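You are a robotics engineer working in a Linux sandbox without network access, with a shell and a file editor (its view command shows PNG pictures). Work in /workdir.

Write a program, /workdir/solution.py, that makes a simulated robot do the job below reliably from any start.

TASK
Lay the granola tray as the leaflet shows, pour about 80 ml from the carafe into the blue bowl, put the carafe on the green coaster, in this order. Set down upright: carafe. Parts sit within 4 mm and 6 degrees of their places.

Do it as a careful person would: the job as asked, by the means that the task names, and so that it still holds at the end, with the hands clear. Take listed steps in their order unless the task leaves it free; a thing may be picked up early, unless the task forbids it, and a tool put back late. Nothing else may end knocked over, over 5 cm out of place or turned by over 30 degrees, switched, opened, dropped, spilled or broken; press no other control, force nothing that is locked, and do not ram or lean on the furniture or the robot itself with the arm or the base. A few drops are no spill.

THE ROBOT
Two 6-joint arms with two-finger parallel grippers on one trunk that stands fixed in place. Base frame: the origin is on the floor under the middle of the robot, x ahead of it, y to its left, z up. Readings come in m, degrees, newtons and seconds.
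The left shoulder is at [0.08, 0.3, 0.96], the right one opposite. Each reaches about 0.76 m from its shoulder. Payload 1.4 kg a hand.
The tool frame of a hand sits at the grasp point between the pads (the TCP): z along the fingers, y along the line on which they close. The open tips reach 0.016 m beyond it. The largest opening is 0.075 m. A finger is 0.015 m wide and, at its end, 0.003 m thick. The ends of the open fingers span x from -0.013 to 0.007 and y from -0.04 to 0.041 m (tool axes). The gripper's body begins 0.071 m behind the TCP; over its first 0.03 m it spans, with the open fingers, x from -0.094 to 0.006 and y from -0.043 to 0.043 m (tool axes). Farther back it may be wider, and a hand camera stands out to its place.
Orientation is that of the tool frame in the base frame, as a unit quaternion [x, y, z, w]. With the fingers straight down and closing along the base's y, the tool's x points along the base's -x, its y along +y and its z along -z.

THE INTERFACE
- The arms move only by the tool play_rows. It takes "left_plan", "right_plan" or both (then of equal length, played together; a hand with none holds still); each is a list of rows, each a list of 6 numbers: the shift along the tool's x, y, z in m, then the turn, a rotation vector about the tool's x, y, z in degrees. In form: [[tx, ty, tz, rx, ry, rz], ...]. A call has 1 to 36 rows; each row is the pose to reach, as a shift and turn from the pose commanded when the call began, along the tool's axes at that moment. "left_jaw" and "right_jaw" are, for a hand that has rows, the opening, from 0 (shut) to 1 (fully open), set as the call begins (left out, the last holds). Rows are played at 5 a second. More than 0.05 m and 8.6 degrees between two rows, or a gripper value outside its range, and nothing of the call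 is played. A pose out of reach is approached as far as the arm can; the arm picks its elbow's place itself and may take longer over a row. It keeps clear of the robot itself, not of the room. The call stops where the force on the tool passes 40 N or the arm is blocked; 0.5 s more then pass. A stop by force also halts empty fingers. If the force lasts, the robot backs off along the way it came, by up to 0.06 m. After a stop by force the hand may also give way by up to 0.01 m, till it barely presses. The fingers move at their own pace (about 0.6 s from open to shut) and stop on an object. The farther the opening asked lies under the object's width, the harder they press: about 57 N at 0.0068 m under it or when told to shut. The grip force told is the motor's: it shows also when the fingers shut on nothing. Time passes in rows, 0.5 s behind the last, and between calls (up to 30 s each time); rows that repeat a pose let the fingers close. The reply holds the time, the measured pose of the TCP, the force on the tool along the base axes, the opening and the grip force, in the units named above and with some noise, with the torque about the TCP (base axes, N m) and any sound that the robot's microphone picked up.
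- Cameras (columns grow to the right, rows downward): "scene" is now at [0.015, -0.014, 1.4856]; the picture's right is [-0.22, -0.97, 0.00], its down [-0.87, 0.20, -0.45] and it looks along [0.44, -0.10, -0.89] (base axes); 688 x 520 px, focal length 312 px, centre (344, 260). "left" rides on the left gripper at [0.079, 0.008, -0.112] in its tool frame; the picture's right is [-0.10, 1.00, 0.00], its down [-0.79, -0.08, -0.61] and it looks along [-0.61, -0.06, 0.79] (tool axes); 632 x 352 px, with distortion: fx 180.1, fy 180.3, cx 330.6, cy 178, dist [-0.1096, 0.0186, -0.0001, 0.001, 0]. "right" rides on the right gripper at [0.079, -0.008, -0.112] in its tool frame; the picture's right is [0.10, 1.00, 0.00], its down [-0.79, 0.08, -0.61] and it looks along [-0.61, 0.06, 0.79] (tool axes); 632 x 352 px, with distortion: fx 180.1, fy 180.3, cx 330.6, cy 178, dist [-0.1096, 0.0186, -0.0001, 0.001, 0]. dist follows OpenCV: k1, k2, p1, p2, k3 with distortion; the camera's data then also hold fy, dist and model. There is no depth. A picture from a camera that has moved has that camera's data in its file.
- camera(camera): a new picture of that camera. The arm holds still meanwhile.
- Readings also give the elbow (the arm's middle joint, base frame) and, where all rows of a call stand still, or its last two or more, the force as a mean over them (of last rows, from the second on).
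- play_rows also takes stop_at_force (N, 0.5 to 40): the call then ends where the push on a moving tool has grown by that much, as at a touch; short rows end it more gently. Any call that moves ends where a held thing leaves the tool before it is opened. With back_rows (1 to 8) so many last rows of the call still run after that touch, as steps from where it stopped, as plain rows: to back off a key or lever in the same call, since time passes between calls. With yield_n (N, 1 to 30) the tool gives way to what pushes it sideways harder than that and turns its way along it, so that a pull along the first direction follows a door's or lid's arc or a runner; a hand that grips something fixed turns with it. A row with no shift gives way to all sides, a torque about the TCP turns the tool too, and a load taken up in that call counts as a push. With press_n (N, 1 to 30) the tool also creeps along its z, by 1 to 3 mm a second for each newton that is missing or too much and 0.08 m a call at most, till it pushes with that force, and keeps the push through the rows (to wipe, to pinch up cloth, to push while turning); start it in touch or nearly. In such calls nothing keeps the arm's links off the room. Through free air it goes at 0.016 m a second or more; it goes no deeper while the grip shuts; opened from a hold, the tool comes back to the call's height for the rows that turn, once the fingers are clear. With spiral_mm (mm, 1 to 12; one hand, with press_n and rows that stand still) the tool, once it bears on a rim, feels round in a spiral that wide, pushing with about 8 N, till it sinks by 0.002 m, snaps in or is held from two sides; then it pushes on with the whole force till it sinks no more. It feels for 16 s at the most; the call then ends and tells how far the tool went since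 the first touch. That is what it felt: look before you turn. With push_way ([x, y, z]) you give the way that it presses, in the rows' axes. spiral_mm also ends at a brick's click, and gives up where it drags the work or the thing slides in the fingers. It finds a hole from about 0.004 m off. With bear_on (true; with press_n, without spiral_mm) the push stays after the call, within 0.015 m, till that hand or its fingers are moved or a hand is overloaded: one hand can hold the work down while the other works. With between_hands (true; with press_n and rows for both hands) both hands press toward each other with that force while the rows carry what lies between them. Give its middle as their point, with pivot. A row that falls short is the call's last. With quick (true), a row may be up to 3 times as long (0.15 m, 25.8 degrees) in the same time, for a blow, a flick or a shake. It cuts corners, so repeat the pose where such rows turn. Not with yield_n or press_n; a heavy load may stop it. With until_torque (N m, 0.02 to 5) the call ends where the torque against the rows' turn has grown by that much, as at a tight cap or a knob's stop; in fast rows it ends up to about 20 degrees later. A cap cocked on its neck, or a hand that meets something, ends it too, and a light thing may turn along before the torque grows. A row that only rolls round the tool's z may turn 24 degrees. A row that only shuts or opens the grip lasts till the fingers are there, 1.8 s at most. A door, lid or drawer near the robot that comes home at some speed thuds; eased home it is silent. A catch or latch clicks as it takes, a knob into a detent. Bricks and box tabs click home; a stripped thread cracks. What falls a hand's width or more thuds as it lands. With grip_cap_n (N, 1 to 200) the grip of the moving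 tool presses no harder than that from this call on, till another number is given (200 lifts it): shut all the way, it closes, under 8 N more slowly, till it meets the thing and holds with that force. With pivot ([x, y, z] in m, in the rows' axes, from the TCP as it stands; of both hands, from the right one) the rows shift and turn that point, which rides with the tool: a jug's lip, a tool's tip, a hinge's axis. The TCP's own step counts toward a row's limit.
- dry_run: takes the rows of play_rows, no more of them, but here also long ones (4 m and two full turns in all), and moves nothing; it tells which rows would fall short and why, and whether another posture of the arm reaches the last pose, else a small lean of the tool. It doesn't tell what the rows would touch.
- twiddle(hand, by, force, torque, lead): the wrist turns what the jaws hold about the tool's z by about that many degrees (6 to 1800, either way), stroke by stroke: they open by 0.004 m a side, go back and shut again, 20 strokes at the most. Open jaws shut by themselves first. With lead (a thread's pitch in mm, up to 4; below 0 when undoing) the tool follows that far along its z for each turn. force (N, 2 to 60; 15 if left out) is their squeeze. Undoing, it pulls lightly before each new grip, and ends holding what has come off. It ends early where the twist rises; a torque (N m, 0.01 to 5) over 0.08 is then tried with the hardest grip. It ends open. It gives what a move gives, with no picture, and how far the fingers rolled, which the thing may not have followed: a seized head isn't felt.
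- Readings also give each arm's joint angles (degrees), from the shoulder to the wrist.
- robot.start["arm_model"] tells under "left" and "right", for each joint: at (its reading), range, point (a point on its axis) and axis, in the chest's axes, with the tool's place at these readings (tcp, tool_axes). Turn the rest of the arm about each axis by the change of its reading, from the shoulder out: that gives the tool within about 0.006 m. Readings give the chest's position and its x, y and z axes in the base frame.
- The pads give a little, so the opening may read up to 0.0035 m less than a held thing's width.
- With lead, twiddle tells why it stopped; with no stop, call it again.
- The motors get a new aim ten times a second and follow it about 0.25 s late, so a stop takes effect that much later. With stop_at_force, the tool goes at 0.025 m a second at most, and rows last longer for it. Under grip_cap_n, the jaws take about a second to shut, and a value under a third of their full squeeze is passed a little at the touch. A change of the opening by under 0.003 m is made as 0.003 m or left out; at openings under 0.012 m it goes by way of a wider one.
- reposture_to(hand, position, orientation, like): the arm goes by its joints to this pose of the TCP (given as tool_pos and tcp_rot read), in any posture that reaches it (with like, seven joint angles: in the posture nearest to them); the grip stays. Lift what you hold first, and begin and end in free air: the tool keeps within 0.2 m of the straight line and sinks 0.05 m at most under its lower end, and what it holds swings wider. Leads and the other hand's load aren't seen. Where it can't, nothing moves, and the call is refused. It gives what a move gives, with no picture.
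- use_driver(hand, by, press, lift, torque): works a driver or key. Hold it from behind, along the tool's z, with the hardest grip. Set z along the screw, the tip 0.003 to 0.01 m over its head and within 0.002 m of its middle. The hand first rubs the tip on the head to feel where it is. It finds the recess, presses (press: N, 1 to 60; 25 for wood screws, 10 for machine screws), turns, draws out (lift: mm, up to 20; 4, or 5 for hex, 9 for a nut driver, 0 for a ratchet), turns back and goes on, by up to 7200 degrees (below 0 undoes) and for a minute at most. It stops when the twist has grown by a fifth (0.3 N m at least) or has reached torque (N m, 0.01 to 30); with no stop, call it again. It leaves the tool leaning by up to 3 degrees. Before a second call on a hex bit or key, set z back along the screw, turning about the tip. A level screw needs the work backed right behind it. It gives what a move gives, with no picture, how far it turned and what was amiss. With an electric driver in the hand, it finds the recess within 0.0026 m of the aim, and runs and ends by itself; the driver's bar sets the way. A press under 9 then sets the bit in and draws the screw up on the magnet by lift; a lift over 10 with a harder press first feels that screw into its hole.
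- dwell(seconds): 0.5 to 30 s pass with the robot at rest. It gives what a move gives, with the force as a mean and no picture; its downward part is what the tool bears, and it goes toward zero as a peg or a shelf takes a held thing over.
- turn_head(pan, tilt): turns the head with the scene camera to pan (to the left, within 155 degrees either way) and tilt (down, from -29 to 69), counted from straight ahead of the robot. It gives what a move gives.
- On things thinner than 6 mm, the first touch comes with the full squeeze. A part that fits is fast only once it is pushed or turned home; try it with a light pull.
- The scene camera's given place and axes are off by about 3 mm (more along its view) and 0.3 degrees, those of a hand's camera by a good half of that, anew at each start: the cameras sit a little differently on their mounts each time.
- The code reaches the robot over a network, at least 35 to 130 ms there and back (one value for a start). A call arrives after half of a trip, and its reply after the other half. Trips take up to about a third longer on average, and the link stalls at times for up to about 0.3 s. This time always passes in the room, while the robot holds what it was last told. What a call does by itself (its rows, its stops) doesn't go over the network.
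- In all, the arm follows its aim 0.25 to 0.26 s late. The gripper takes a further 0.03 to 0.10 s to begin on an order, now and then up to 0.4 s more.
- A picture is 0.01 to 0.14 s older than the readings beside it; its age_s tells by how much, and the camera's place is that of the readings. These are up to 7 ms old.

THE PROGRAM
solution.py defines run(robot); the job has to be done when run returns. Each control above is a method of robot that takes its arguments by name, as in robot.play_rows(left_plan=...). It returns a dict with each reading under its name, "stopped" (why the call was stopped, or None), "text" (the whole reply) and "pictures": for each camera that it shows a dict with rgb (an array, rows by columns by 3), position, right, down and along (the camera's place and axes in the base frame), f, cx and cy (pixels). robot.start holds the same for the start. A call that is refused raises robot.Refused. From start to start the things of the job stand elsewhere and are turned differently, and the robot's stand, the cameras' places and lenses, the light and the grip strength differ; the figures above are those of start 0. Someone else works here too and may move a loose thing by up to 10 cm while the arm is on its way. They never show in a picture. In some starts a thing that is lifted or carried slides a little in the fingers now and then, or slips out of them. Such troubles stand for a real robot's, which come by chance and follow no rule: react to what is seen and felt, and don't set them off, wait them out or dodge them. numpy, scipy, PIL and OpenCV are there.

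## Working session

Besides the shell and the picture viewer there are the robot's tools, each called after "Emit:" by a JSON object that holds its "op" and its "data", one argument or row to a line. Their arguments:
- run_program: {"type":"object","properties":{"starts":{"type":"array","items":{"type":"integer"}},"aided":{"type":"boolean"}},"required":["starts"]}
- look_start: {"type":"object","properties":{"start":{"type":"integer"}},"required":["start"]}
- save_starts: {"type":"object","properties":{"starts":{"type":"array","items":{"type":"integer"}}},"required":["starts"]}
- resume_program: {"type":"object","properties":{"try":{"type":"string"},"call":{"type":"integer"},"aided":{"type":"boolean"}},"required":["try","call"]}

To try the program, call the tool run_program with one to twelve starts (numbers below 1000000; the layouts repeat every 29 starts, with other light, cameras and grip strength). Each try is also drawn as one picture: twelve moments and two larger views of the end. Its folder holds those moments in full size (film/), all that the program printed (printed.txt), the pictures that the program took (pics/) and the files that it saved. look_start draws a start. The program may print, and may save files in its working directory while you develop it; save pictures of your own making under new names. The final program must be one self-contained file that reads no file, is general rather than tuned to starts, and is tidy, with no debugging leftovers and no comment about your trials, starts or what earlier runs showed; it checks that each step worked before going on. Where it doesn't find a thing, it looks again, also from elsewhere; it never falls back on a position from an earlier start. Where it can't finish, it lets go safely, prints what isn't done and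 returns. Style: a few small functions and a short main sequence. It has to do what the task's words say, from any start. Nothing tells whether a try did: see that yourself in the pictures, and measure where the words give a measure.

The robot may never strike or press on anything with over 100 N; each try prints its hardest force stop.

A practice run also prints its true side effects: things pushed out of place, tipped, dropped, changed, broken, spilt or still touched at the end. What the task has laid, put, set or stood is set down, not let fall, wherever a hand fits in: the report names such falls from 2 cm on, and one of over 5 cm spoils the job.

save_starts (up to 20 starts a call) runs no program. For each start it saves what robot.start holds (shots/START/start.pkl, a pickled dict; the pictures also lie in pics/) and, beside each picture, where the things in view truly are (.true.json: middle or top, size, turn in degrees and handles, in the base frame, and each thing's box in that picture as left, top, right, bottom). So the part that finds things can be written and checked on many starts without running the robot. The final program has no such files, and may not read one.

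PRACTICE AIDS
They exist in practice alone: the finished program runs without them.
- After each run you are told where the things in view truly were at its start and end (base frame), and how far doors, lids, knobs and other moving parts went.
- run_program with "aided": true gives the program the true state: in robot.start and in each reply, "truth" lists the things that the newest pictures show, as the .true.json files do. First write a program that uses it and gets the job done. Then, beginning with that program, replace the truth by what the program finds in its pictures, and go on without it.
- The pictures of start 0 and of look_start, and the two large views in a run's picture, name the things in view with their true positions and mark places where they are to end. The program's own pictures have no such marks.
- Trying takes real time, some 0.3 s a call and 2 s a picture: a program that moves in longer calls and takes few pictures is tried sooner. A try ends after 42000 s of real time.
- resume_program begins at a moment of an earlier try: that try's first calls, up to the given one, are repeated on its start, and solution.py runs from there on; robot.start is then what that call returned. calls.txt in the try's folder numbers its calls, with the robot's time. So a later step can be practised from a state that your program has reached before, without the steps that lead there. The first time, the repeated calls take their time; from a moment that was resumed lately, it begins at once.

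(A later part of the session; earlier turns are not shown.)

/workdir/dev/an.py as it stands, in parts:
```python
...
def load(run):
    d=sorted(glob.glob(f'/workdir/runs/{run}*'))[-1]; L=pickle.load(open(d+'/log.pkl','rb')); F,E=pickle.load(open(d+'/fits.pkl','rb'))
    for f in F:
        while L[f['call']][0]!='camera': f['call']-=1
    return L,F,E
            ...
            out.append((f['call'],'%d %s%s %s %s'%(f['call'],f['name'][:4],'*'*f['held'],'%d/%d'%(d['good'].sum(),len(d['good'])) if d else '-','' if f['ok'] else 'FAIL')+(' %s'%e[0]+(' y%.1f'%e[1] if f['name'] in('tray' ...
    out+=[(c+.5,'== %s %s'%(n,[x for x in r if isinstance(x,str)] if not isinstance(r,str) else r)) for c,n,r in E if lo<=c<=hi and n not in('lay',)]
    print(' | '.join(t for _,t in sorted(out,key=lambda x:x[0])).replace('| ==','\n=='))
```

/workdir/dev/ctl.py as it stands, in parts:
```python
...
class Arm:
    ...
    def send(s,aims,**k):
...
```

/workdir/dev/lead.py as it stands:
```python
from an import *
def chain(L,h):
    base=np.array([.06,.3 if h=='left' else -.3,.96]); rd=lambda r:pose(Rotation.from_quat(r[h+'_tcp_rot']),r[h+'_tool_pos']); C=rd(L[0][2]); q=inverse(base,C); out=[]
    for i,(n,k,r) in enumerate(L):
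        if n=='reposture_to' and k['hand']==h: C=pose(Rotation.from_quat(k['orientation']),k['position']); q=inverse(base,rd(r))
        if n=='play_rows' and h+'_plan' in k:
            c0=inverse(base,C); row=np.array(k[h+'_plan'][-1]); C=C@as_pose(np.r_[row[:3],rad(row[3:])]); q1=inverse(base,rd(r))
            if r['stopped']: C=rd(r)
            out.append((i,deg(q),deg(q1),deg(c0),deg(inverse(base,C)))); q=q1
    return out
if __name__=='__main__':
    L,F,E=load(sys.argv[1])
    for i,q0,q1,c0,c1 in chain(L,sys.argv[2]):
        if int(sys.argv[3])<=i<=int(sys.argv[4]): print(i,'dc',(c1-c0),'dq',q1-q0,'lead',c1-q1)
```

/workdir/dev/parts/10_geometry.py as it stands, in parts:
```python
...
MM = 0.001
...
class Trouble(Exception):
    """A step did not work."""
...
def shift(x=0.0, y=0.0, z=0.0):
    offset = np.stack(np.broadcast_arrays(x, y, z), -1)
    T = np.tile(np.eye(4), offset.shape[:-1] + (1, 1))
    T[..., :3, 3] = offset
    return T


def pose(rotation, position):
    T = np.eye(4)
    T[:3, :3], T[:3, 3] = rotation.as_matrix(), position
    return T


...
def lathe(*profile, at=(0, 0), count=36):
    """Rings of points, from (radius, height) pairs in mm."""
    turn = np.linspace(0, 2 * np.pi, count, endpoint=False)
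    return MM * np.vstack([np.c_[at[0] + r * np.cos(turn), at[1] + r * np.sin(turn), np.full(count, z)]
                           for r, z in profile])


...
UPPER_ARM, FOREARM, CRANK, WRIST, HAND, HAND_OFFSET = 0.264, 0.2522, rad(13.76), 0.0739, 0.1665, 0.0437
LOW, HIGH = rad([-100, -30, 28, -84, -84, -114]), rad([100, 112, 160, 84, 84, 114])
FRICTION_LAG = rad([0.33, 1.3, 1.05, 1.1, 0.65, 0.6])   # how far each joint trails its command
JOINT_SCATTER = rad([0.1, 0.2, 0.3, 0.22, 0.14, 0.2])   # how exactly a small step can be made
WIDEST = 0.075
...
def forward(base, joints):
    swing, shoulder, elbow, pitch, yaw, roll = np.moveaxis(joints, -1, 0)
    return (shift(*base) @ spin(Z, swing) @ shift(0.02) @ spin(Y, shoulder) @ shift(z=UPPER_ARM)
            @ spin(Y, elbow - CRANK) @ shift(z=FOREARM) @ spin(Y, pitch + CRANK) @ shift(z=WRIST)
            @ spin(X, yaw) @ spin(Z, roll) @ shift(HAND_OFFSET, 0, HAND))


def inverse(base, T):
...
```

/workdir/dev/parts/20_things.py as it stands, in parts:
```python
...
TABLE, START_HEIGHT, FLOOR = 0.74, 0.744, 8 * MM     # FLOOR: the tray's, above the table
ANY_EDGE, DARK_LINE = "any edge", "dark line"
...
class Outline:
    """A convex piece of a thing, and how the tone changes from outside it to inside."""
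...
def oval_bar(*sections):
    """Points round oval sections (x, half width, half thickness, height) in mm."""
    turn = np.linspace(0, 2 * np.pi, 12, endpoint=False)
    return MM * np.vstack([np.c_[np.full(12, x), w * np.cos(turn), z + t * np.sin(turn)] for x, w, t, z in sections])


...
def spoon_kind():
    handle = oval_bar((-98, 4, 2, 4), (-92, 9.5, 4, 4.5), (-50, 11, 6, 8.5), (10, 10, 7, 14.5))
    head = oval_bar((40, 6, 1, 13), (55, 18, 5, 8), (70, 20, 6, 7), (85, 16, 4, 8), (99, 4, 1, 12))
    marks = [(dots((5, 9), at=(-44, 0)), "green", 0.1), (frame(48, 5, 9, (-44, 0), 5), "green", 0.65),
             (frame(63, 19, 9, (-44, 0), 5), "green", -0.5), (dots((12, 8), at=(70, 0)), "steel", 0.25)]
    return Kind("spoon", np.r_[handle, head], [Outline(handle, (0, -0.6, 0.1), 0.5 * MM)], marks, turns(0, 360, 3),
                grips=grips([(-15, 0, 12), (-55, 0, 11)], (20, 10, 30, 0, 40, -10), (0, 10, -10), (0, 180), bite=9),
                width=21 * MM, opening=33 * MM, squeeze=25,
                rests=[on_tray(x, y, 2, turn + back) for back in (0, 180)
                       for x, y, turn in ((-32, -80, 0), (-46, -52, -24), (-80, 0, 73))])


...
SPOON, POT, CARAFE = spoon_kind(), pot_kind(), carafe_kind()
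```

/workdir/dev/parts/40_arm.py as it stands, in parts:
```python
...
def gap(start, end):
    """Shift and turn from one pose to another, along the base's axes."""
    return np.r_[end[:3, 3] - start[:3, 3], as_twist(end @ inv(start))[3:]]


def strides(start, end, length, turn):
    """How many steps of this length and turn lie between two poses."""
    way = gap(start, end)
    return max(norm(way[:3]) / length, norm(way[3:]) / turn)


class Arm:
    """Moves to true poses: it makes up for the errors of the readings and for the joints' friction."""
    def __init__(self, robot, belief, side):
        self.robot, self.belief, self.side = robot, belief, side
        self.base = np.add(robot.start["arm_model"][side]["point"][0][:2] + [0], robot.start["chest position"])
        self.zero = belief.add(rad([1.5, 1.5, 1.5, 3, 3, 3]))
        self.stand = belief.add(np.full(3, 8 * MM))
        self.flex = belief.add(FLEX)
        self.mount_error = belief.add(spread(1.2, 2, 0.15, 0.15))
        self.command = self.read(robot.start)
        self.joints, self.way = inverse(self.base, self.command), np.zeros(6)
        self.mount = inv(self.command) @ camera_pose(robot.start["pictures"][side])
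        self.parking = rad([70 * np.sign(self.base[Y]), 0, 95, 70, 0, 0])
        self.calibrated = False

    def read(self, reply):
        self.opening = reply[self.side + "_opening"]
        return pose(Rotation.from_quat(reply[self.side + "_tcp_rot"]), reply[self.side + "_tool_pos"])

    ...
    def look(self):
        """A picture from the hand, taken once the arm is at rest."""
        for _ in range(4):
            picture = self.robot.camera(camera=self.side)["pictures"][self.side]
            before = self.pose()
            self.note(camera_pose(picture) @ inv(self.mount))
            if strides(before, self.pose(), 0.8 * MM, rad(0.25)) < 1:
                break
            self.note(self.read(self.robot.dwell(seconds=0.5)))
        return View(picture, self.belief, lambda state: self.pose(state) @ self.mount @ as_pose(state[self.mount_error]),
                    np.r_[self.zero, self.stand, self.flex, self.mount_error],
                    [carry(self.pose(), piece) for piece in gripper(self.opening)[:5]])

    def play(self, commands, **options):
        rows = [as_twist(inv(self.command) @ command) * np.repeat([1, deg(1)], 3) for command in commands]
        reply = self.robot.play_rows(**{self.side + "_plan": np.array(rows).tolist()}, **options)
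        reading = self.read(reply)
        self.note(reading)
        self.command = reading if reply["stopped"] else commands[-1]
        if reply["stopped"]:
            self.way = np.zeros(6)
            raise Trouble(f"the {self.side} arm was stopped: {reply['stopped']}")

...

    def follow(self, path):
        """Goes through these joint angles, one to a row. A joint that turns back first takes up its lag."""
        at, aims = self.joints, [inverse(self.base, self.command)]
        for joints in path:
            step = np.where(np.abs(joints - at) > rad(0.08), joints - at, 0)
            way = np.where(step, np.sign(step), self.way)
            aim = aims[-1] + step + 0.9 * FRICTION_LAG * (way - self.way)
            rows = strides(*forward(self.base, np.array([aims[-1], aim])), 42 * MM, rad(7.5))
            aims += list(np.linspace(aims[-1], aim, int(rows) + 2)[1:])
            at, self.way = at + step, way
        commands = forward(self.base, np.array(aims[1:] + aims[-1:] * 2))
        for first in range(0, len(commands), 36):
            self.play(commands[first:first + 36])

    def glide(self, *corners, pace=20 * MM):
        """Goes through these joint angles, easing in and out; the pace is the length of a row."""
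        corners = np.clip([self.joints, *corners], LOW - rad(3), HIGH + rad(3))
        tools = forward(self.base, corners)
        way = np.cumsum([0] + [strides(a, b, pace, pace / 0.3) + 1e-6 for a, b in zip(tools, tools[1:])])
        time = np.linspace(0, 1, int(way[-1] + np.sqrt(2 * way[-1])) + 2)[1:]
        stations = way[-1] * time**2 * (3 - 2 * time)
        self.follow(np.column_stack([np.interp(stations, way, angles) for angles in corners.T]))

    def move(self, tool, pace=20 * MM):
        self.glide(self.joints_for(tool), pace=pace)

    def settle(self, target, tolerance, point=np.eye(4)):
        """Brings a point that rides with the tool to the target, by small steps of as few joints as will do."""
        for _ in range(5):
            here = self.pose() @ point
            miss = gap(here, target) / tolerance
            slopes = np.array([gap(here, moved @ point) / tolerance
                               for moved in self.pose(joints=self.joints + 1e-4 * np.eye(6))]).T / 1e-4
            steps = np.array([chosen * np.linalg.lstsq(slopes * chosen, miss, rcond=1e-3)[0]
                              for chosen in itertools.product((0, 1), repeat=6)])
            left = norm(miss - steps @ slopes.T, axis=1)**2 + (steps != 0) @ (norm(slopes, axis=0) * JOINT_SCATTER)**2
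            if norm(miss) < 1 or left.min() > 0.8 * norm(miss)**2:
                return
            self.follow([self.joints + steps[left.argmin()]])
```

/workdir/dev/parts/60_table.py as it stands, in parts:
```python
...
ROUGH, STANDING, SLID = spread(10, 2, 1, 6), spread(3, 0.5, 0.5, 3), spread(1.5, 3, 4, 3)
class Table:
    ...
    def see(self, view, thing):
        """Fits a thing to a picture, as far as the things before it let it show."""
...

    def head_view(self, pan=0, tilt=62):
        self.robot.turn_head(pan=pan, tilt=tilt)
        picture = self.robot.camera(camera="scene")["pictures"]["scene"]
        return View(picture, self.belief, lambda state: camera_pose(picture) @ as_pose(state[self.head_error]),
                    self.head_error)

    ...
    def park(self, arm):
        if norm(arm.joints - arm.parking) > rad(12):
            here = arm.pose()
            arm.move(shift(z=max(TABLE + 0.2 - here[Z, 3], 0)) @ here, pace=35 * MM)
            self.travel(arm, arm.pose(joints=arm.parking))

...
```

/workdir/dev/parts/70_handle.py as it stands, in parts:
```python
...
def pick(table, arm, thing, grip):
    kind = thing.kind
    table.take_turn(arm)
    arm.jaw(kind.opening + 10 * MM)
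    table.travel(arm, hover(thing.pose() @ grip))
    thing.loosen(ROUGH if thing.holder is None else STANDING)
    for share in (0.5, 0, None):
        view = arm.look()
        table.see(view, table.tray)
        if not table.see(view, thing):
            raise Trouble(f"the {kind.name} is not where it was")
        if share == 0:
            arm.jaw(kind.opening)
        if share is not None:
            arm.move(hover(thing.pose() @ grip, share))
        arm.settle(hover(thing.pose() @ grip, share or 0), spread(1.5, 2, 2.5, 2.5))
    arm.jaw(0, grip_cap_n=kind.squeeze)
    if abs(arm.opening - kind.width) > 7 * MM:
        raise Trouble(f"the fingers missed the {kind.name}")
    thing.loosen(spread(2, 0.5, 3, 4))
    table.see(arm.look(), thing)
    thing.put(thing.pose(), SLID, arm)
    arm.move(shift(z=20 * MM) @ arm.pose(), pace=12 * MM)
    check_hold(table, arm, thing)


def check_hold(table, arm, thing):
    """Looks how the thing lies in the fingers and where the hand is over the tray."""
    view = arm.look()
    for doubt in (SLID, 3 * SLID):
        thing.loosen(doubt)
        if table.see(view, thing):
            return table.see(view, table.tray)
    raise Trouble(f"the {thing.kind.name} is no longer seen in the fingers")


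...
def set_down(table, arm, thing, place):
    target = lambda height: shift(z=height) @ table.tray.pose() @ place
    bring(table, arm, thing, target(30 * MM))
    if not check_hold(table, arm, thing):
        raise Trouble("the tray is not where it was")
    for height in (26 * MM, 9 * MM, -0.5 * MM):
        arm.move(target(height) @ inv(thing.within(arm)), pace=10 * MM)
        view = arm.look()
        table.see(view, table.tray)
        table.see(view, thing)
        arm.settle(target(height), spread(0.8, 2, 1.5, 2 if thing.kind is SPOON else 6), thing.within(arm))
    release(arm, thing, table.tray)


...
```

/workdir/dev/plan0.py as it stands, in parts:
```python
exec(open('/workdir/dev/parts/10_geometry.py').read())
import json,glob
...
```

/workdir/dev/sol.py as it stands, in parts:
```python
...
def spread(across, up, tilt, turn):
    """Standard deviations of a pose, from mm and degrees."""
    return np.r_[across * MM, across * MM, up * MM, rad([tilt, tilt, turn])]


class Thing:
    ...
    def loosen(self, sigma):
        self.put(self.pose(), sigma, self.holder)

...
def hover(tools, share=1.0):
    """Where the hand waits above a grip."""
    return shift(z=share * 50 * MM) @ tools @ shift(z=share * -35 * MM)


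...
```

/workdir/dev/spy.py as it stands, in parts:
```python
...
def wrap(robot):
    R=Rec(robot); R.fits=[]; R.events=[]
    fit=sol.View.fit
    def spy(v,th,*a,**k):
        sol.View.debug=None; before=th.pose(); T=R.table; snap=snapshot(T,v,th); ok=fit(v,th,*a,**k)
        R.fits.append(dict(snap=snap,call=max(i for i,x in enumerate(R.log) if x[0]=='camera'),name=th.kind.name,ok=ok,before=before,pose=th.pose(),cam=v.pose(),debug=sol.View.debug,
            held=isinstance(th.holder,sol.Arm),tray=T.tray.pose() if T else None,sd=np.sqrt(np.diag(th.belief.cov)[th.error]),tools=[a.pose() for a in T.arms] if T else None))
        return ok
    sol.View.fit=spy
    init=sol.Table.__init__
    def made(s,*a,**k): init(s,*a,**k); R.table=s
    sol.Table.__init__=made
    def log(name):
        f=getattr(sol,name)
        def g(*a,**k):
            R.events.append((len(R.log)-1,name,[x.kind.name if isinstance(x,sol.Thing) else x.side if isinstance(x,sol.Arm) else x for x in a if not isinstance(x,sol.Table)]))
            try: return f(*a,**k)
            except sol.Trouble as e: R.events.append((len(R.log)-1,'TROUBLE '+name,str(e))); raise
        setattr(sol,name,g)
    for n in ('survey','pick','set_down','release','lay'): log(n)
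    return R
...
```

View /workdir/dev/a.png

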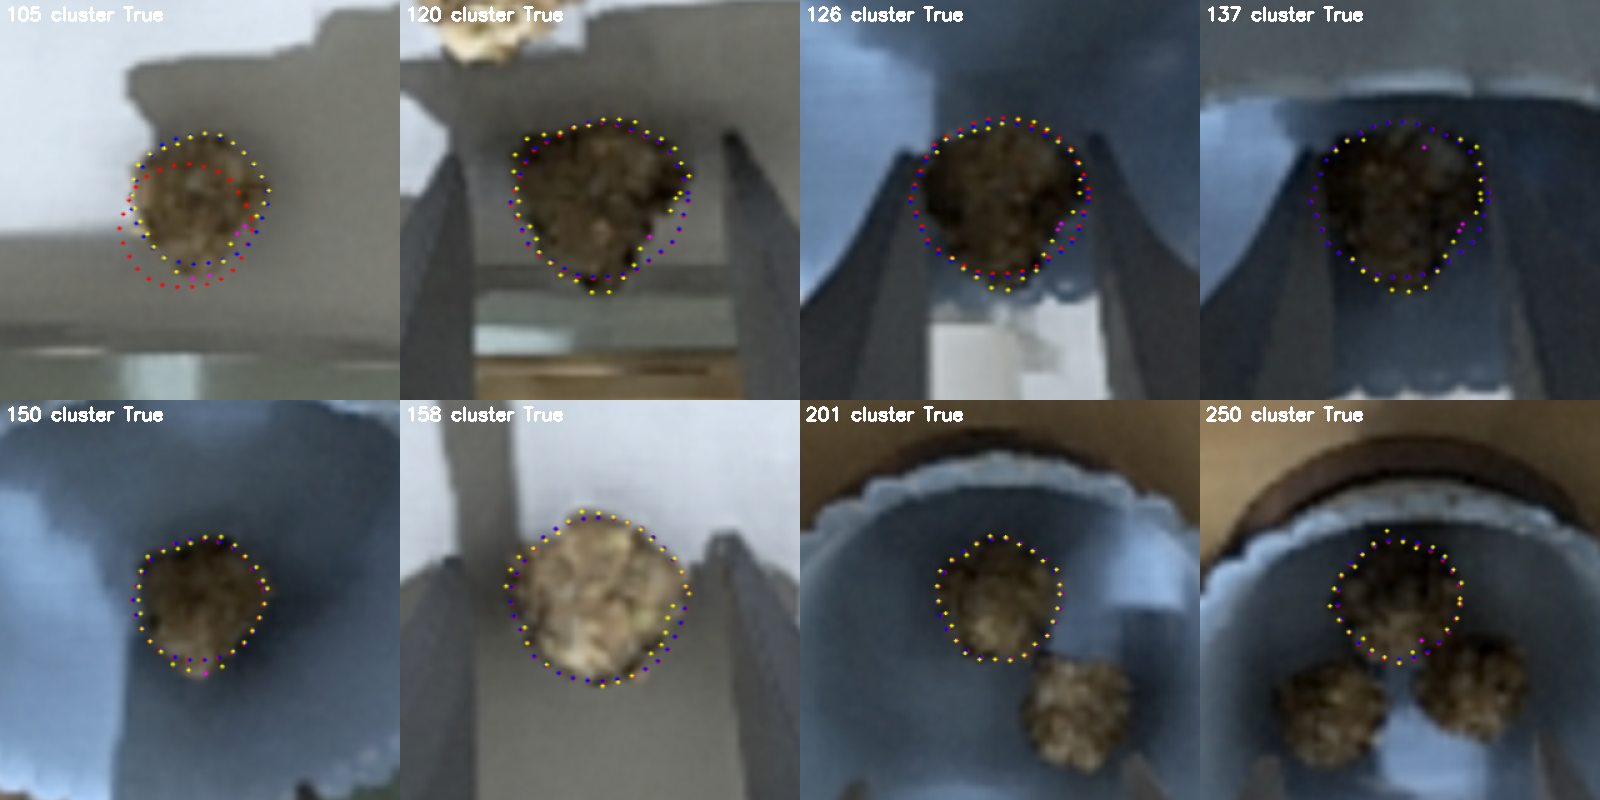

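```bash
cd /workdir/dev; python - <<'E'
p='parts/10_geometry.py'; s=open(p).read()
s=s.replace("rad([-100, -30, 28, -84, -84, -114])","rad([-100, -30, 35, -84, -84, -114])")
s=s.replace("FRICTION_LAG = rad([0.33, 1.3, 1.05, 1.1, 0.65, 0.6])   # how far each joint trails its command","FRICTION_LAG = rad([0.38, 1.4, 0.88, 0.88, 0.72, 0.75])     # how far each joint trails its command")
s=s.replace("JOINT_SCATTER = rad([0.1, 0.2, 0.3, 0.22, 0.14, 0.2])   #","JOINT_SCATTER = rad([0.08, 0.25, 0.2, 0.2, 0.17, 0.2])      #")
open(p,'w').write(s)

p='parts/40_arm.py'; s=open(p).read()
s=s.replace("self.joints, self.way = inverse(self.base, self.command), np.zeros(6)","self.joints = inverse(self.base, self.command)")
s=s.replace("            self.way = np.zeros(6)\n","").replace("0.8 * MM, rad(0.25)","1.0 * MM, rad(0.5)")
a=s.index("    def follow("); b=s.index("    def glide(")
s=s[:a]+'''    def send(self, aims):
        """Commands these joint angles one after another, in rows that are short enough."""
        steps = [inverse(self.base, self.command)]
        for aim in aims:
            rows = strides(*forward(self.base, np.array([steps[-1], aim])), 42 * MM, rad(7.5))
            steps += list(np.linspace(steps[-1], aim, int(rows) + 2)[1:])
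        commands = forward(self.base, np.array(steps[1:] + steps[-1:] * 2))
        for first in range(0, len(commands), 36):
            self.play(commands[first:first + 36])

    def follow(self, path):
        """Goes through these joint angles, with each command ahead of its joint by the lag."""
        at, lead, aims = self.joints, np.zeros(6), []
        for joints in path:
            moving = np.abs(joints - at) > rad(0.1)
            at, lead = np.where(moving, joints, at), np.where(moving, np.sign(joints - at) * FRICTION_LAG, lead)
            aims.append(at + lead)
        self.send(aims)

    def nudge(self, step):
        """A small step. A joint that goes on its way keeps its lag; one that turns back rather falls short."""
        way, lead = np.sign(step), inverse(self.base, self.command) - self.joints
        lag = np.clip(way * lead, 0.8 * FRICTION_LAG, 1.8 * FRICTION_LAG)
        self.send([self.joints + np.where(way, step + way * lag, 0.5 * lead)])

'''+s[b:]
s=s.replace("LOW - rad(3), HIGH + rad(3))","LOW - rad(2), HIGH + rad(2))")
s=s.replace("        for _ in range(5):\n            here = self.pose() @ point","        for _ in range(10):\n            here = self.pose() @ point")
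s=s.replace("self.follow([self.joints + steps[left.argmin()]])","self.nudge(np.clip(self.joints + steps[left.argmin()], LOW - rad(2), HIGH + rad(2)) - self.joints)")
open(p,'w').write(s)

p='parts/20_things.py'; s=open(p).read()
s=s.replace("[Outline(handle, (0, -0.6, 0.1), 0.5 * MM)]","[Outline(handle, (0, -0.35, 0.05), 0.7 * MM), Outline(head, ANY_EDGE, 0.7 * MM)]")
s=s.replace("head = oval_bar((40, 6, 1, 13), (55, 18, 5, 8), (70, 20, 6, 7), (85, 16, 4, 8), (99, 4, 1, 12))","head = np.r_[lathe((20.3, 11)), lathe((12, 2.5))] * (1.45, 1, 1) + (69.5 * MM, 0, 0)")
s=s.replace("(-15, 0, 12), (-55, 0, 11)","(-22, 0, 11.5), (-55, 0, 11)")
open(p,'w').write(s)

p='parts/60_table.py'; s=open(p).read()
s=s.replace('''            here = arm.pose()
            arm.move(shift(z=max(TABLE + 0.2 - here[Z, 3], 0)) @ here, pace=35 * MM)
''','''            if arm.pose()[Z, 3] < TABLE + 0.1:
                arm.move(hover(arm.pose()))
''')
s=s.replace('''    def head_view(''','''    def spot(self, view, thing, *doubts):
        """Fits a thing where it is believed to be, and failing that with more and more doubt."""
        for doubt in (None, *doubts):
            if doubt is not None:
                thing.loosen(doubt)
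            if self.see(view, thing):
                return True
        return False

    def head_view(''')
open(p,'w').write(s)
p='parts/70_handle.py'; s=open(p).read()
s=s.replace("    thing.loosen(ROUGH if thing.holder is None else STANDING)\n","")
s=s.replace('''        if not table.see(view, thing):
            raise Trouble(f"the {kind.name} is not where it was")''','''        if not table.spot(view, thing, *[ROUGH] * (share == 0.5)):
            raise Trouble(f"the {kind.name} is not where it was")''')
s=s.replace("shift(z=20 * MM) @ arm.pose(), pace=12","shift(z=25 * MM) @ arm.pose(), pace=12")
s=s.replace('''    for doubt in (SLID, 3 * SLID):
        thing.loosen(doubt)
        if table.see(view, thing):
            return table.see(view, table.tray)
    raise Trouble(f"the {thing.kind.name} is no longer seen in the fingers")''','''    thing.loosen(SLID)
    if not table.spot(view, thing, 3 * SLID):
        raise Trouble(f"the {thing.kind.name} is no longer seen in the fingers")
    return table.see(view, table.tray)''')
s=s.replace("spread(0.8, 2, 1.5, 2 if thing.kind is SPOON else 6)","spread(1, 2.5, 2, 1.2 if thing.kind is SPOON else 20)")
open(p,'w').write(s)
p='spy.py'; s=open(p).read()
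s=s.replace("    for n in ('survey'",'''    settle=sol.Arm.settle
    def settled(a,target,tol,point=np.eye(4)):
        n=len(R.log); g0=sol.gap(a.pose()@point,target); settle(a,target,tol,point)
        R.events.append((len(R.log)-1,'settle',dict(n=len(R.log)-n,g0=g0,g1=sol.gap(a.pose()@point,target),tol=tol,side=a.side)))
    sol.Arm.settle=settled
    for n in ('survey\'''')
open(p,'w').write(s)
p='an.py'; s=open(p).read()
s=s.replace("n not in('lay',)","n not in('lay','settle') and (n[:7]!='TROUBLE' or n[8:] not in('lay',))")
s+='''
def settles(E,lo=0,hi=9999):
    for c,n,r in E:
        if n=='settle' and lo<=c<=hi: print(c,r['side'][0],r['n'],np.r_[r['g0'][:3]*1e3,deg(r['g0'][3:])],'->',np.r_[r['g1'][:3]*1e3,deg(r['g1'][3:])])
'''
open(p,'w').write(s)
E
./build.sh
```

```text
(no output)
```

Emit:
{"op": "run_program", "data": {
  "starts": [15],
  "aided": true
}}

```text
start 15: the program ran to its end; ended at 556 s after 430 calls; force stops 0; side effects: none; picture: runs/014_start15/film.png
truly, at the start (base frame, m): blue bowl middle [0.504, 0.252, 0.768], turned -88.0 degrees; breakfast spoon middle [0.423, -0.495, 0.754], turned -23.0 degrees; syrup pot middle [0.404, -0.362, 0.766], turned -113.0 degrees; large granola cluster middle [0.365, 0.362, 0.755], turned -88.0 degrees; large granola cluster middle [0.348, 0.292, 0.755], turned -38.0 degrees; large granola cluster middle [0.37, 0.223, 0.755], turned 12.0 degrees; bamboo granola tray middle [0.461, -0.057, 0.75], turned -78.0 degrees; carafe middle [0.543, -0.405, 0.8], turned -113.0 degrees; green coaster top [0.377, 0.028, 0.752], turned 102.0 degrees; breakfast parts tray middle [0.442, 0.295, 0.745], turned -88.0 degrees; breakfast fittings tray middle [0.453, -0.426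, 0.745], turned -113.0 degrees; breakfast leaflet middle [0.722, 0.003, 0.873], turned -90.0 degrees
truly, at the end (base frame, m): blue bowl middle [0.474, -0.045, 0.772], turned -117.0 degrees; breakfast spoon middle [0.485, -0.163, 0.758], turned 11.0 degrees; syrup pot middle [0.507, 0.063, 0.77], turned 19.0 degrees; large granola cluster middle [0.455, -0.062, 0.763], turned 65.0 degrees; large granola cluster middle [0.47, -0.03, 0.763], turned -30.0 degrees; large granola cluster middle [0.493, -0.051, 0.763], turned 73.0 degrees; bamboo granola tray middle [0.462, -0.056, 0.75], turned -79.0 degrees; carafe middle [0.38, 0.03, 0.808], turned -129.0 degrees; green coaster top [0.378, 0.029, 0.752], turned 101.0 degrees
```

```bash
cd /workdir/dev; python an.py 014 bowl,spoon,pot,carafe 8 999; python - <<'E'
from an import *
L,F,E=load('014'); S=[r for c,n,r in E if n=='settle' and r['tol'][0]<.0012]
print([r['n'] for r in S]); print(np.array([norm(r['g0'][:2])*1e3 for r in S])); print(np.array([norm(r['g1'][:2])*1e3 for r in S])); print(np.array([r['g1'][2]*1e3 for r in S]))
E
```

```text
13 bowl 103/111  [-4.2  2.4  0.6] | 18 bowl 107/110  [-4.2  2.7  0.9] | 22 bowl 89/120  [-4.2  2.7  0.7] | 25 bowl 72/101  [-4.1  2.9 -1.2] t4/2 | 27 bowl* 88/100  [-4.1  2.   0. ] t4/2 
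== set_down ['left', 'bowl'] | 29 bowl* 92/101  [-4.2 -2.4  1.3] t1/3 | 31 bowl* 93/101  [-1.6  0.1  0.3] t1/3 | 35 bowl* 92/101  [-1.6 -0.3 -0.1] t1/3 | 38 bowl* 79/101  [-1.2 -0.4  0.1] t0/2 
== release ['left', 'bowl', 'tray'] | 42 bowl 96/100  [-0.9  0.1  1.8] 
== pick ['left', 'cluster'] 
== set_down ['left', 'cluster'] 
== release ['left', 'cluster', 'tray'] 
== pick ['left', 'cluster'] 
== set_down ['left', 'cluster'] 
== release ['left', 'cluster', 'tray'] 
== pick ['left', 'cluster'] 
== set_down ['left', 'cluster'] 
== release ['left', 'cluster', 'tray'] 
== pick ['right', 'spoon'] | 206 spoo 99/105  [ 4.4 -4.   1.5] y0.5 | 211 spoo 116/122  [ 3.5 -3.8  2.2] y0.4 | 216 spoo 123/137  [ 3.2 -3.7  2.5] y0.4 | 219 spoo 84/90  [ 3.4 -2.8  1.6] y0.3 t1/0 | 221 spoo* 85/91  [ 2.  -4.1  3.4] y0.6 t2/0 
== set_down ['right', 'spoon'] | 223 spoo* 83/89  [-1.9  2.5  4.4] y1.2 t1/2 | 225 spoo* 84/90  [-1.3  0.6  2.5] y1.0 t1/2 | 228 spoo* 85/90  [-1.1 -0.1  2.8] y1.0 t0/2 | 230 spoo* 79/90  [-0.9  0.7  4.5] y1.0 
== release ['right', 'spoon', 'tray'] | 244 spoo 97/108  [-1.4  1.5  4.2] y1.1 
== pick ['right', 'pot'] | 253 pot 52/87  [0.6 1.5 0.4] | 257 pot 56/99  [0.7 1.8 0.4] | 268 pot 68/111  [0.9 1.5 0.3] | 280 pot 49/78  [1.8 1.1 0.2] | 289 pot* 53/78  [ 2.6 -0.3  0.4] t3/1 
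== set_down ['right', 'pot'] | 293 pot* 35/60  [-3.4  7.   6.1] t1/2 | 295 pot* 36/52  [-2.4  4.8  0.9] | 299 pot* 34/48  [-2.6  5.2  0.9] | 305 pot* 33/48  [-2.3  3.7  1.4] 
== release ['right', 'pot', 'tray'] | 319 pot 63/77  [-2.2  3.6  2. ] 
== pick ['right', 'carafe'] | 322 cara 78/111  [ 6.1 -1.6  2.4] | 327 cara 74/122  [ 6.  -1.4  2.3] | 332 cara 70/117  [ 5.9 -1.6  2.7] | 334 cara 69/107  [ 4.7 -2.2  2.9] | 336 cara* 71/112  [ 1.8 -3.   0.2] t2/3 
== set_down ['right', 'carafe'] | 339 cara* 75/111  [-4.7  6.2  4.1] t3/5 | 341 cara* 74/111  [-3.3  0.4  3.7] t2/4 | 353 cara* 81/112  [-4.   1.7  3.2] t2/3 | 365 cara* 76/112  [-2.5  0.   2.2] 
== release ['right', 'carafe', 'tray'] | 379 cara 94/112  [-1.6 -0.2  2.8] 
== pick ['right', 'carafe'] | 382 cara 88/112  [-1.4 -0.2  2.7] | 386 cara 86/124  [-1.3 -0.1  2.4] | 391 cara 82/118  [-1.6 -0.2  2.4] | 393 cara 69/108  [-2.9 -0.4  2.3] t1/0 | 395 cara* 77/113  [-2.2  0.7  2.5] t3/4 
== set_down ['right', 'carafe'] | 397 cara* 74/112  [-2.3  0.5  2.3] t4/4 | 399 cara* 72/112  [-2.5 -0.8  1.5] t3/2 | 411 cara* 76/112  [-1.8 -0.8  1.2] t2/2 | 423 cara* 73/111  [-1.8  0.1  1.8] 
== release ['right', 'carafe', 'tray'] | 427 cara 73/114  [-1.4 -0.4  2.8] 
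== survey []
[2, 1, 0, 0, 1, 2, 5, 1, 0, 2, 1, 4, 1, 0, 10, 2, 4, 10, 10, 10, 10, 10, 10, 0]
[ 4.5  4.4  0.7  0.8  2.1  2.4  3.5  1.4  0.2  1.4  1.2  2.   2.   0.8  1.6  4.7  1.8  2.2  9.7  7.8  4.4 11.8  7.   0.4]
[0.5 0.6 0.7 0.8 0.3 0.5 0.7 0.7 0.2 0.3 0.2 0.8 0.1 0.8 0.9 0.3 0.9 3.2 4.2 3.  4.  3.  3.7 0.4]
[ 2.4  1.1 -1.6 -1.   2.   0.5 -0.9 -0.  -1.   1.5 -1.   0.1  1.   1.2 -4.  -0.3  0.1 -3.1  3.3  2.8 -3.7  3.7  5.  -2.3]
```

```bash
cd /workdir/dev; python lead.py 014 right 304 316; python lead.py 014 right 340 352; python -c "
from an import *
L,F,E=load('014'); settles(E,290,380)
for i in (306,316,342,350): print(i,L[i][2]['right_joint angles'])"
```

```text
304 dc [-0.   2.5 -0.1 -0.9  1.9  3.7] dq [ 0.2  0.5  0.  -1.3  0.9  2.7] lead [-0.2  2.  -0.  -1.1  0.8  0.5]
306 dc [ 0.1  0.6 -0.1  0.5 -0.4 -2.4] dq [ 0.1  0.   0.  -0.  -0.1 -0.4] lead [-0.2  2.6 -0.1 -0.5  0.5 -1.4]
307 dc [0.1 0.4 0.1 0.3 0.8 0.7] dq [ 0.1  0.4  0.1 -0.2  0.3  0. ] lead [-0.2  2.6 -0.1 -0.1  0.9 -0.7]
308 dc [ 0.1 -1.3  0.1  0.   1.1  3. ] dq [-0.   0.  -0.1 -0.1  0.3  1.7] lead [-0.1  1.3  0.1  0.1  1.7  0.6]
309 dc [ 0.  -0.6 -0.  -0.   1.1  2.7] dq [ 0.1 -0.2  0.3 -0.5  1.1  2.7] lead [-0.1  0.8 -0.2  0.6  1.7  0.6]
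310 dc [ 0.1 -0.4  0.1  0.7 -0.8 -3.4] dq [ 0.   0.  -0.1  0.3 -0.1 -1.4] lead [-0.1  0.4 -0.   1.1  1.  -1.4]
311 dc [ 0.1 -0.2  0.   0.5 -0.5 -1.6] dq [ 0.   0.1 -0.2  0.4 -0.4 -1.4] lead [-0.1  0.1  0.2  1.2  0.8 -1.7]
312 dc [ 0.  -0.  -0.1 -0.6  1.6  5.8] dq [ 0.1 -0.1  0.2 -0.4  1.   3.1] lead [-0.1  0.1 -0.   1.   1.5  1. ]
313 dc [ 0.1 -0.1  0.   0.6 -0.7 -4.3] dq [-0.   0.1 -0.2  0.3 -0.2 -1.6] lead [-0.  -0.   0.2  1.2  0.9 -1.7]
314 dc [ 0.   0.  -0.1  0.5 -0.5 -1.1] dq [ 0.1 -0.2  0.3  0.  -0.3 -1.3] lead [-0.1  0.1 -0.2  1.7  0.8 -1.5]
315 dc [ 0.  -0.1  0.1 -0.8  1.3  4.6] dq [ 0.1  0.1 -0.3  0.1  0.6  2.3] lead [-0.1 -0.   0.2  0.8  1.5  0.8]
316 dc [ 0. -0.  0. -0.  0.  0.] dq [-0.  -0.   0.1  0.2  1.   0.3] lead [-0.1  0.   0.   0.6  0.6  0.5]
340 dc [-0.9 -0.5 -1.3  0.9 -0.9  1.2] dq [-0.3  0.  -1.6  0.8  0.   1.4] lead [-0.2 -0.  -1.5 -1.9  1.4  0.6]
342 dc [ 0.1  0.1  0.8 -2.7 -0.8 -3.5] dq [ 0.1 -0.1  0.1 -1.7 -0.1 -2. ] lead [-0.2  0.1 -0.8 -2.8  0.8 -0.8]
343 dc [ 0.1 -0.1  0.4 -0.1 -0.4 -0.9] dq [ 0.   0.   0.  -0.3 -0.  -0.8] lead [-0.1  0.  -0.4 -2.6  0.4 -1. ]
344 dc [ 0.1 -0.   0.2  1.3  1.8  5.9] dq [ 0.   0.2 -0.2  0.1  0.1  4. ] lead [-0.1 -0.1 -0.  -1.4  2.1  1. ]
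345 dc [ 0.   0.1  0.   0.7  0.6 -0.5] dq [-0.  -0.1  0.1  0.1  0.3 -0.1] lead [-0.  -0.  -0.2 -0.8  2.5  0.6]
346 dc [ 0.   0.   0.1 -1.1 -1.2 -4.5] dq [ 0.1  0.  -0.1  0.2 -0.  -2.9] lead [-0.1 -0.  -0.  -2.1  1.3 -1. ]
347 dc [ 0.1  0.   0.  -0.6  0.4  0.5] dq [ 0.  0.  0. -0.  0.  0.] lead [-0.1 -0.  -0.  -2.6  1.7 -0.5]
348 dc [ 0.   0.   0.  -0.   0.   0.2] dq [ 0. -0.  0.  0.  0.  0.] lead [-0.  -0.  -0.  -2.7  1.7 -0.3]
349 dc [ 0.   0.   0.  -0.   0.   0.1] dq [-0.1  0.   0.  -0.1 -0.  -0.1] lead [ 0.  -0.  -0.1 -2.6  1.8 -0.1]
350 dc [-0.   0.   0.  -0.3 -0.9 -1.5] dq [ 0.1 -0.   0.1 -0.1 -0.  -0.2] lead [-0.1  0.  -0.1 -2.8  0.9 -1.4]
351 dc [ 0.  -0.   0.   0.1  0.5  0.7] dq [-0.   0.  -0.1  0.  -0.  -0. ] lead [-0.  -0.   0.  -2.8  1.5 -0.7]
352 dc [ 0.   3.9  1.1 -1.3  0.2  3.1] dq [-0.   2.6  0.5 -1.9  0.7  1.5] lead [ 0.   1.3  0.7 -2.2  1.   0.9]
297 r 2 [ 2.6  3.9  8.1 -0.1 -0.2  0.2] -> [ 0.2  0.2 -0.3 -0.9 -0.6  1.5]
303 r 4 [ 0.9  1.6  1.1  0.1 -0.5  0.3] -> [ 0.8  0.4  0.1  0.1  0.6 -2.4]
315 r 10 [-0.8 -2.1 -5.9 -0.5  0.2  0. ] -> [ 1.1 -3.  -3.1 -0.1 -0.6  3.6]
326 r 3 [ 3.  -0.5  3.7 -0.2 -0.8 -0. ] -> [ 0.7 -0.2  1.4 -0.5 -0.1  0.5]
331 r 2 [ 1.1 -0.1  3.  -0.3 -0.5  0.2] -> [-0.4  0.3 -0.3 -0.5  0.6 -0.4]
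332 r 0 [-0.1 -0.5  0.5 -0.6  0.7 -0.4] -> [-0.1 -0.5  0.5 -0.6  0.7 -0.4]
351 r 10 [ 7.2  6.5  7.3  1.1 -1.9 -0.5] -> [ 3.5  2.4  3.3  1.3 -0.7 -1.6]
363 r 10 [ 5.5  5.5  4.8  1.5 -1.4 -0.3] -> [ 2.2  2.   2.8  0.6 -0.8 -0.1]
375 r 10 [-4.   1.7 -2.7  0.   0.6  0.2] -> [-3.9  0.6 -3.7  0.5 -0.  -1. ]
306 [35.2, 61.7, 0.0, 61.4, 27.6, 75.0, -18.4]
316 [35.7, 62.0, 0.0, 61.3, 27.6, 78.2, -14.1]
342 [55.3, 31.1, 0.0, 114.4, -4.3, 132.1, 37.7]
350 [55.5, 31.1, 0.0, 114.5, -4.4, 132.4, 37.8]
```

```bash
cd /workdir/dev; cat > t1.py <<'E'
from lead import *
np.set_printoptions(precision=2)
L,F,E=load('014'); LAG=deg(FRICTION_LAG)
def dz(q): return (forward(np.zeros(3),rad(q)+1e-4*np.eye(6))[:,2,3]-forward(np.zeros(3),rad(q))[2,3])/1e-4
for i,q0,q1,c0,c1 in chain(L,'right'):
    if i in (335,337,338,340,352,364,394,396,398,410,422,281,290,292,294,298,220,222,224):
        d=q1-q0; print(i,'dq',d.round(1),'lead',(c1-q1).round(1),'dz',dz(q1),L[i][2]['right_ft_force'])
E
python t1.py
```

```text
220 dq [-0.1 -3.  -0.5  4.2 -0.1  0. ] lead [ 0.1 -1.5 -1.5  0.9  0.1 -0. ] dz [ 0.   -0.36 -0.19  0.02  0.   -0.  ] [-0.8, 0.3, -2.4]
222 dq [45.   4.7 -9.6  3.3  2.1 10.1] lead [ 0.4  1.5  0.  -0.4  0.7 -0.6] dz [ 0.   -0.4  -0.21  0.02 -0.   -0.  ] [-0.7, 0.2, 1.1]
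224 dq [-0.1 -0.2  0.5 -1.1 -0.8  0.2] lead [ 0.1 -1.4  0.7 -1.  -0.6 -0.1] dz [ 0.   -0.4  -0.21  0.01 -0.   -0.  ] [3.8, 1.7, -1.7]
292 dq [  2.7  17.6 -24.1   9.3 -12.5 -16.7] lead [ 0.4  1.1  0.7 -1.5 -0.9 -0.8] dz [ 0.   -0.54 -0.32 -0.08 -0.03  0.  ] [0.2, 0.6, -0.2]
294 dq [ 0.   1.5 -2.8  2.6 -0.3  0.1] lead [ 0.5  0.8 -0.8  0.2 -0.8  0.7] dz [ 0.   -0.54 -0.32 -0.08 -0.03  0.  ] [-4.7, -4.0, -0.6]
298 dq [ 0.2  1.9  0.1 -1.   0.3 -1.5] lead [ 0.4  1.5 -0.1 -1.2  0.6 -1. ] dz [ 0.   -0.55 -0.32 -0.08 -0.03  0.  ] [-3.8, -2.8, 2.2]
335 dq [ 0.1 -2.4 -0.2  5.8  0.1 -0.1] lead [-0.1 -2.9 -1.1 -0.4 -0.1 -0. ] dz [ 0.   -0.46 -0.3  -0.13 -0.06  0.01] [0.1, 0.0, -4.6]
337 dq [76.6 -6.9  4.  12.1 76.8 59. ] lead [ 0.4  0.5 -1.9 -1.9  2.4  0.9] dz [ 0.   -0.42 -0.28 -0.1   0.07 -0.  ] [-1.9, -3.9, -1.5]
338 dq [ 0.   0.  -0.1  0.1  0.   0. ] lead [ 0.4  0.5 -1.8 -2.   2.4  0.8] dz [ 0.   -0.42 -0.28 -0.1   0.07 -0.  ] [-1.6, -3.6, -1.4]
340 dq [-0.3  0.  -1.6  0.8  0.   1.4] lead [-0.2 -0.  -1.5 -1.9  1.4  0.6] dz [ 0.   -0.43 -0.29 -0.1   0.07 -0.  ] [-1.8, -2.8, -1.3]
352 dq [-0.   2.6  0.5 -1.9  0.7  1.5] lead [ 0.   1.3  0.7 -2.2  1.   0.9] dz [ 0.   -0.43 -0.28 -0.1   0.07 -0.  ] [-0.7, -0.2, 2.8]
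364 dq [-0.   1.1  0.3 -2.8  0.9 -0.3] lead [ 0.   1.7  1.2 -0.9  0.1 -0.6] dz [ 0.   -0.44 -0.28 -0.11  0.07 -0.  ] [-2.3, -0.6, 5.3]
394 dq [-0.1 -3.  -0.4  6.7 -0.2  0.1] lead [ 0.2 -2.4 -1.2 -1.2  0.2 -0.2] dz [ 0.   -0.42 -0.28 -0.1   0.08 -0.  ] [0.3, 0.7, -4.6]
396 dq [ 0.7 -0.2 -1.7  3.4 -0.9  2.5] lead [ 0.2 -2.4 -1.6 -0.2  2.   0.8] dz [ 0.   -0.42 -0.28 -0.1   0.08 -0.  ] [0.2, -1.3, -4.7]
398 dq [ 0.6 -0.   0.9 -2.3  1.1 -0.6] lead [ 0.2 -1.6  0.4 -3.   2.5 -0.9] dz [ 0.   -0.42 -0.28 -0.1   0.08 -0.  ] [-0.3, 1.3, -3.1]
410 dq [-0.2  3.   0.3 -1.9  0.3  0.4] lead [-0.4  0.8  0.9 -1.9  0.6  0.8] dz [ 0.   -0.42 -0.27 -0.1   0.08 -0.  ] [-1.0, -0.2, 2.1]
422 dq [-0.2  0.8 -0.1 -1.4  0.5  0.2] lead [-0.7  1.5  0.1 -1.  -1.3  0.9] dz [ 0.   -0.43 -0.27 -0.11  0.08 -0.  ] [-3.2, -2.2, 5.3]
```

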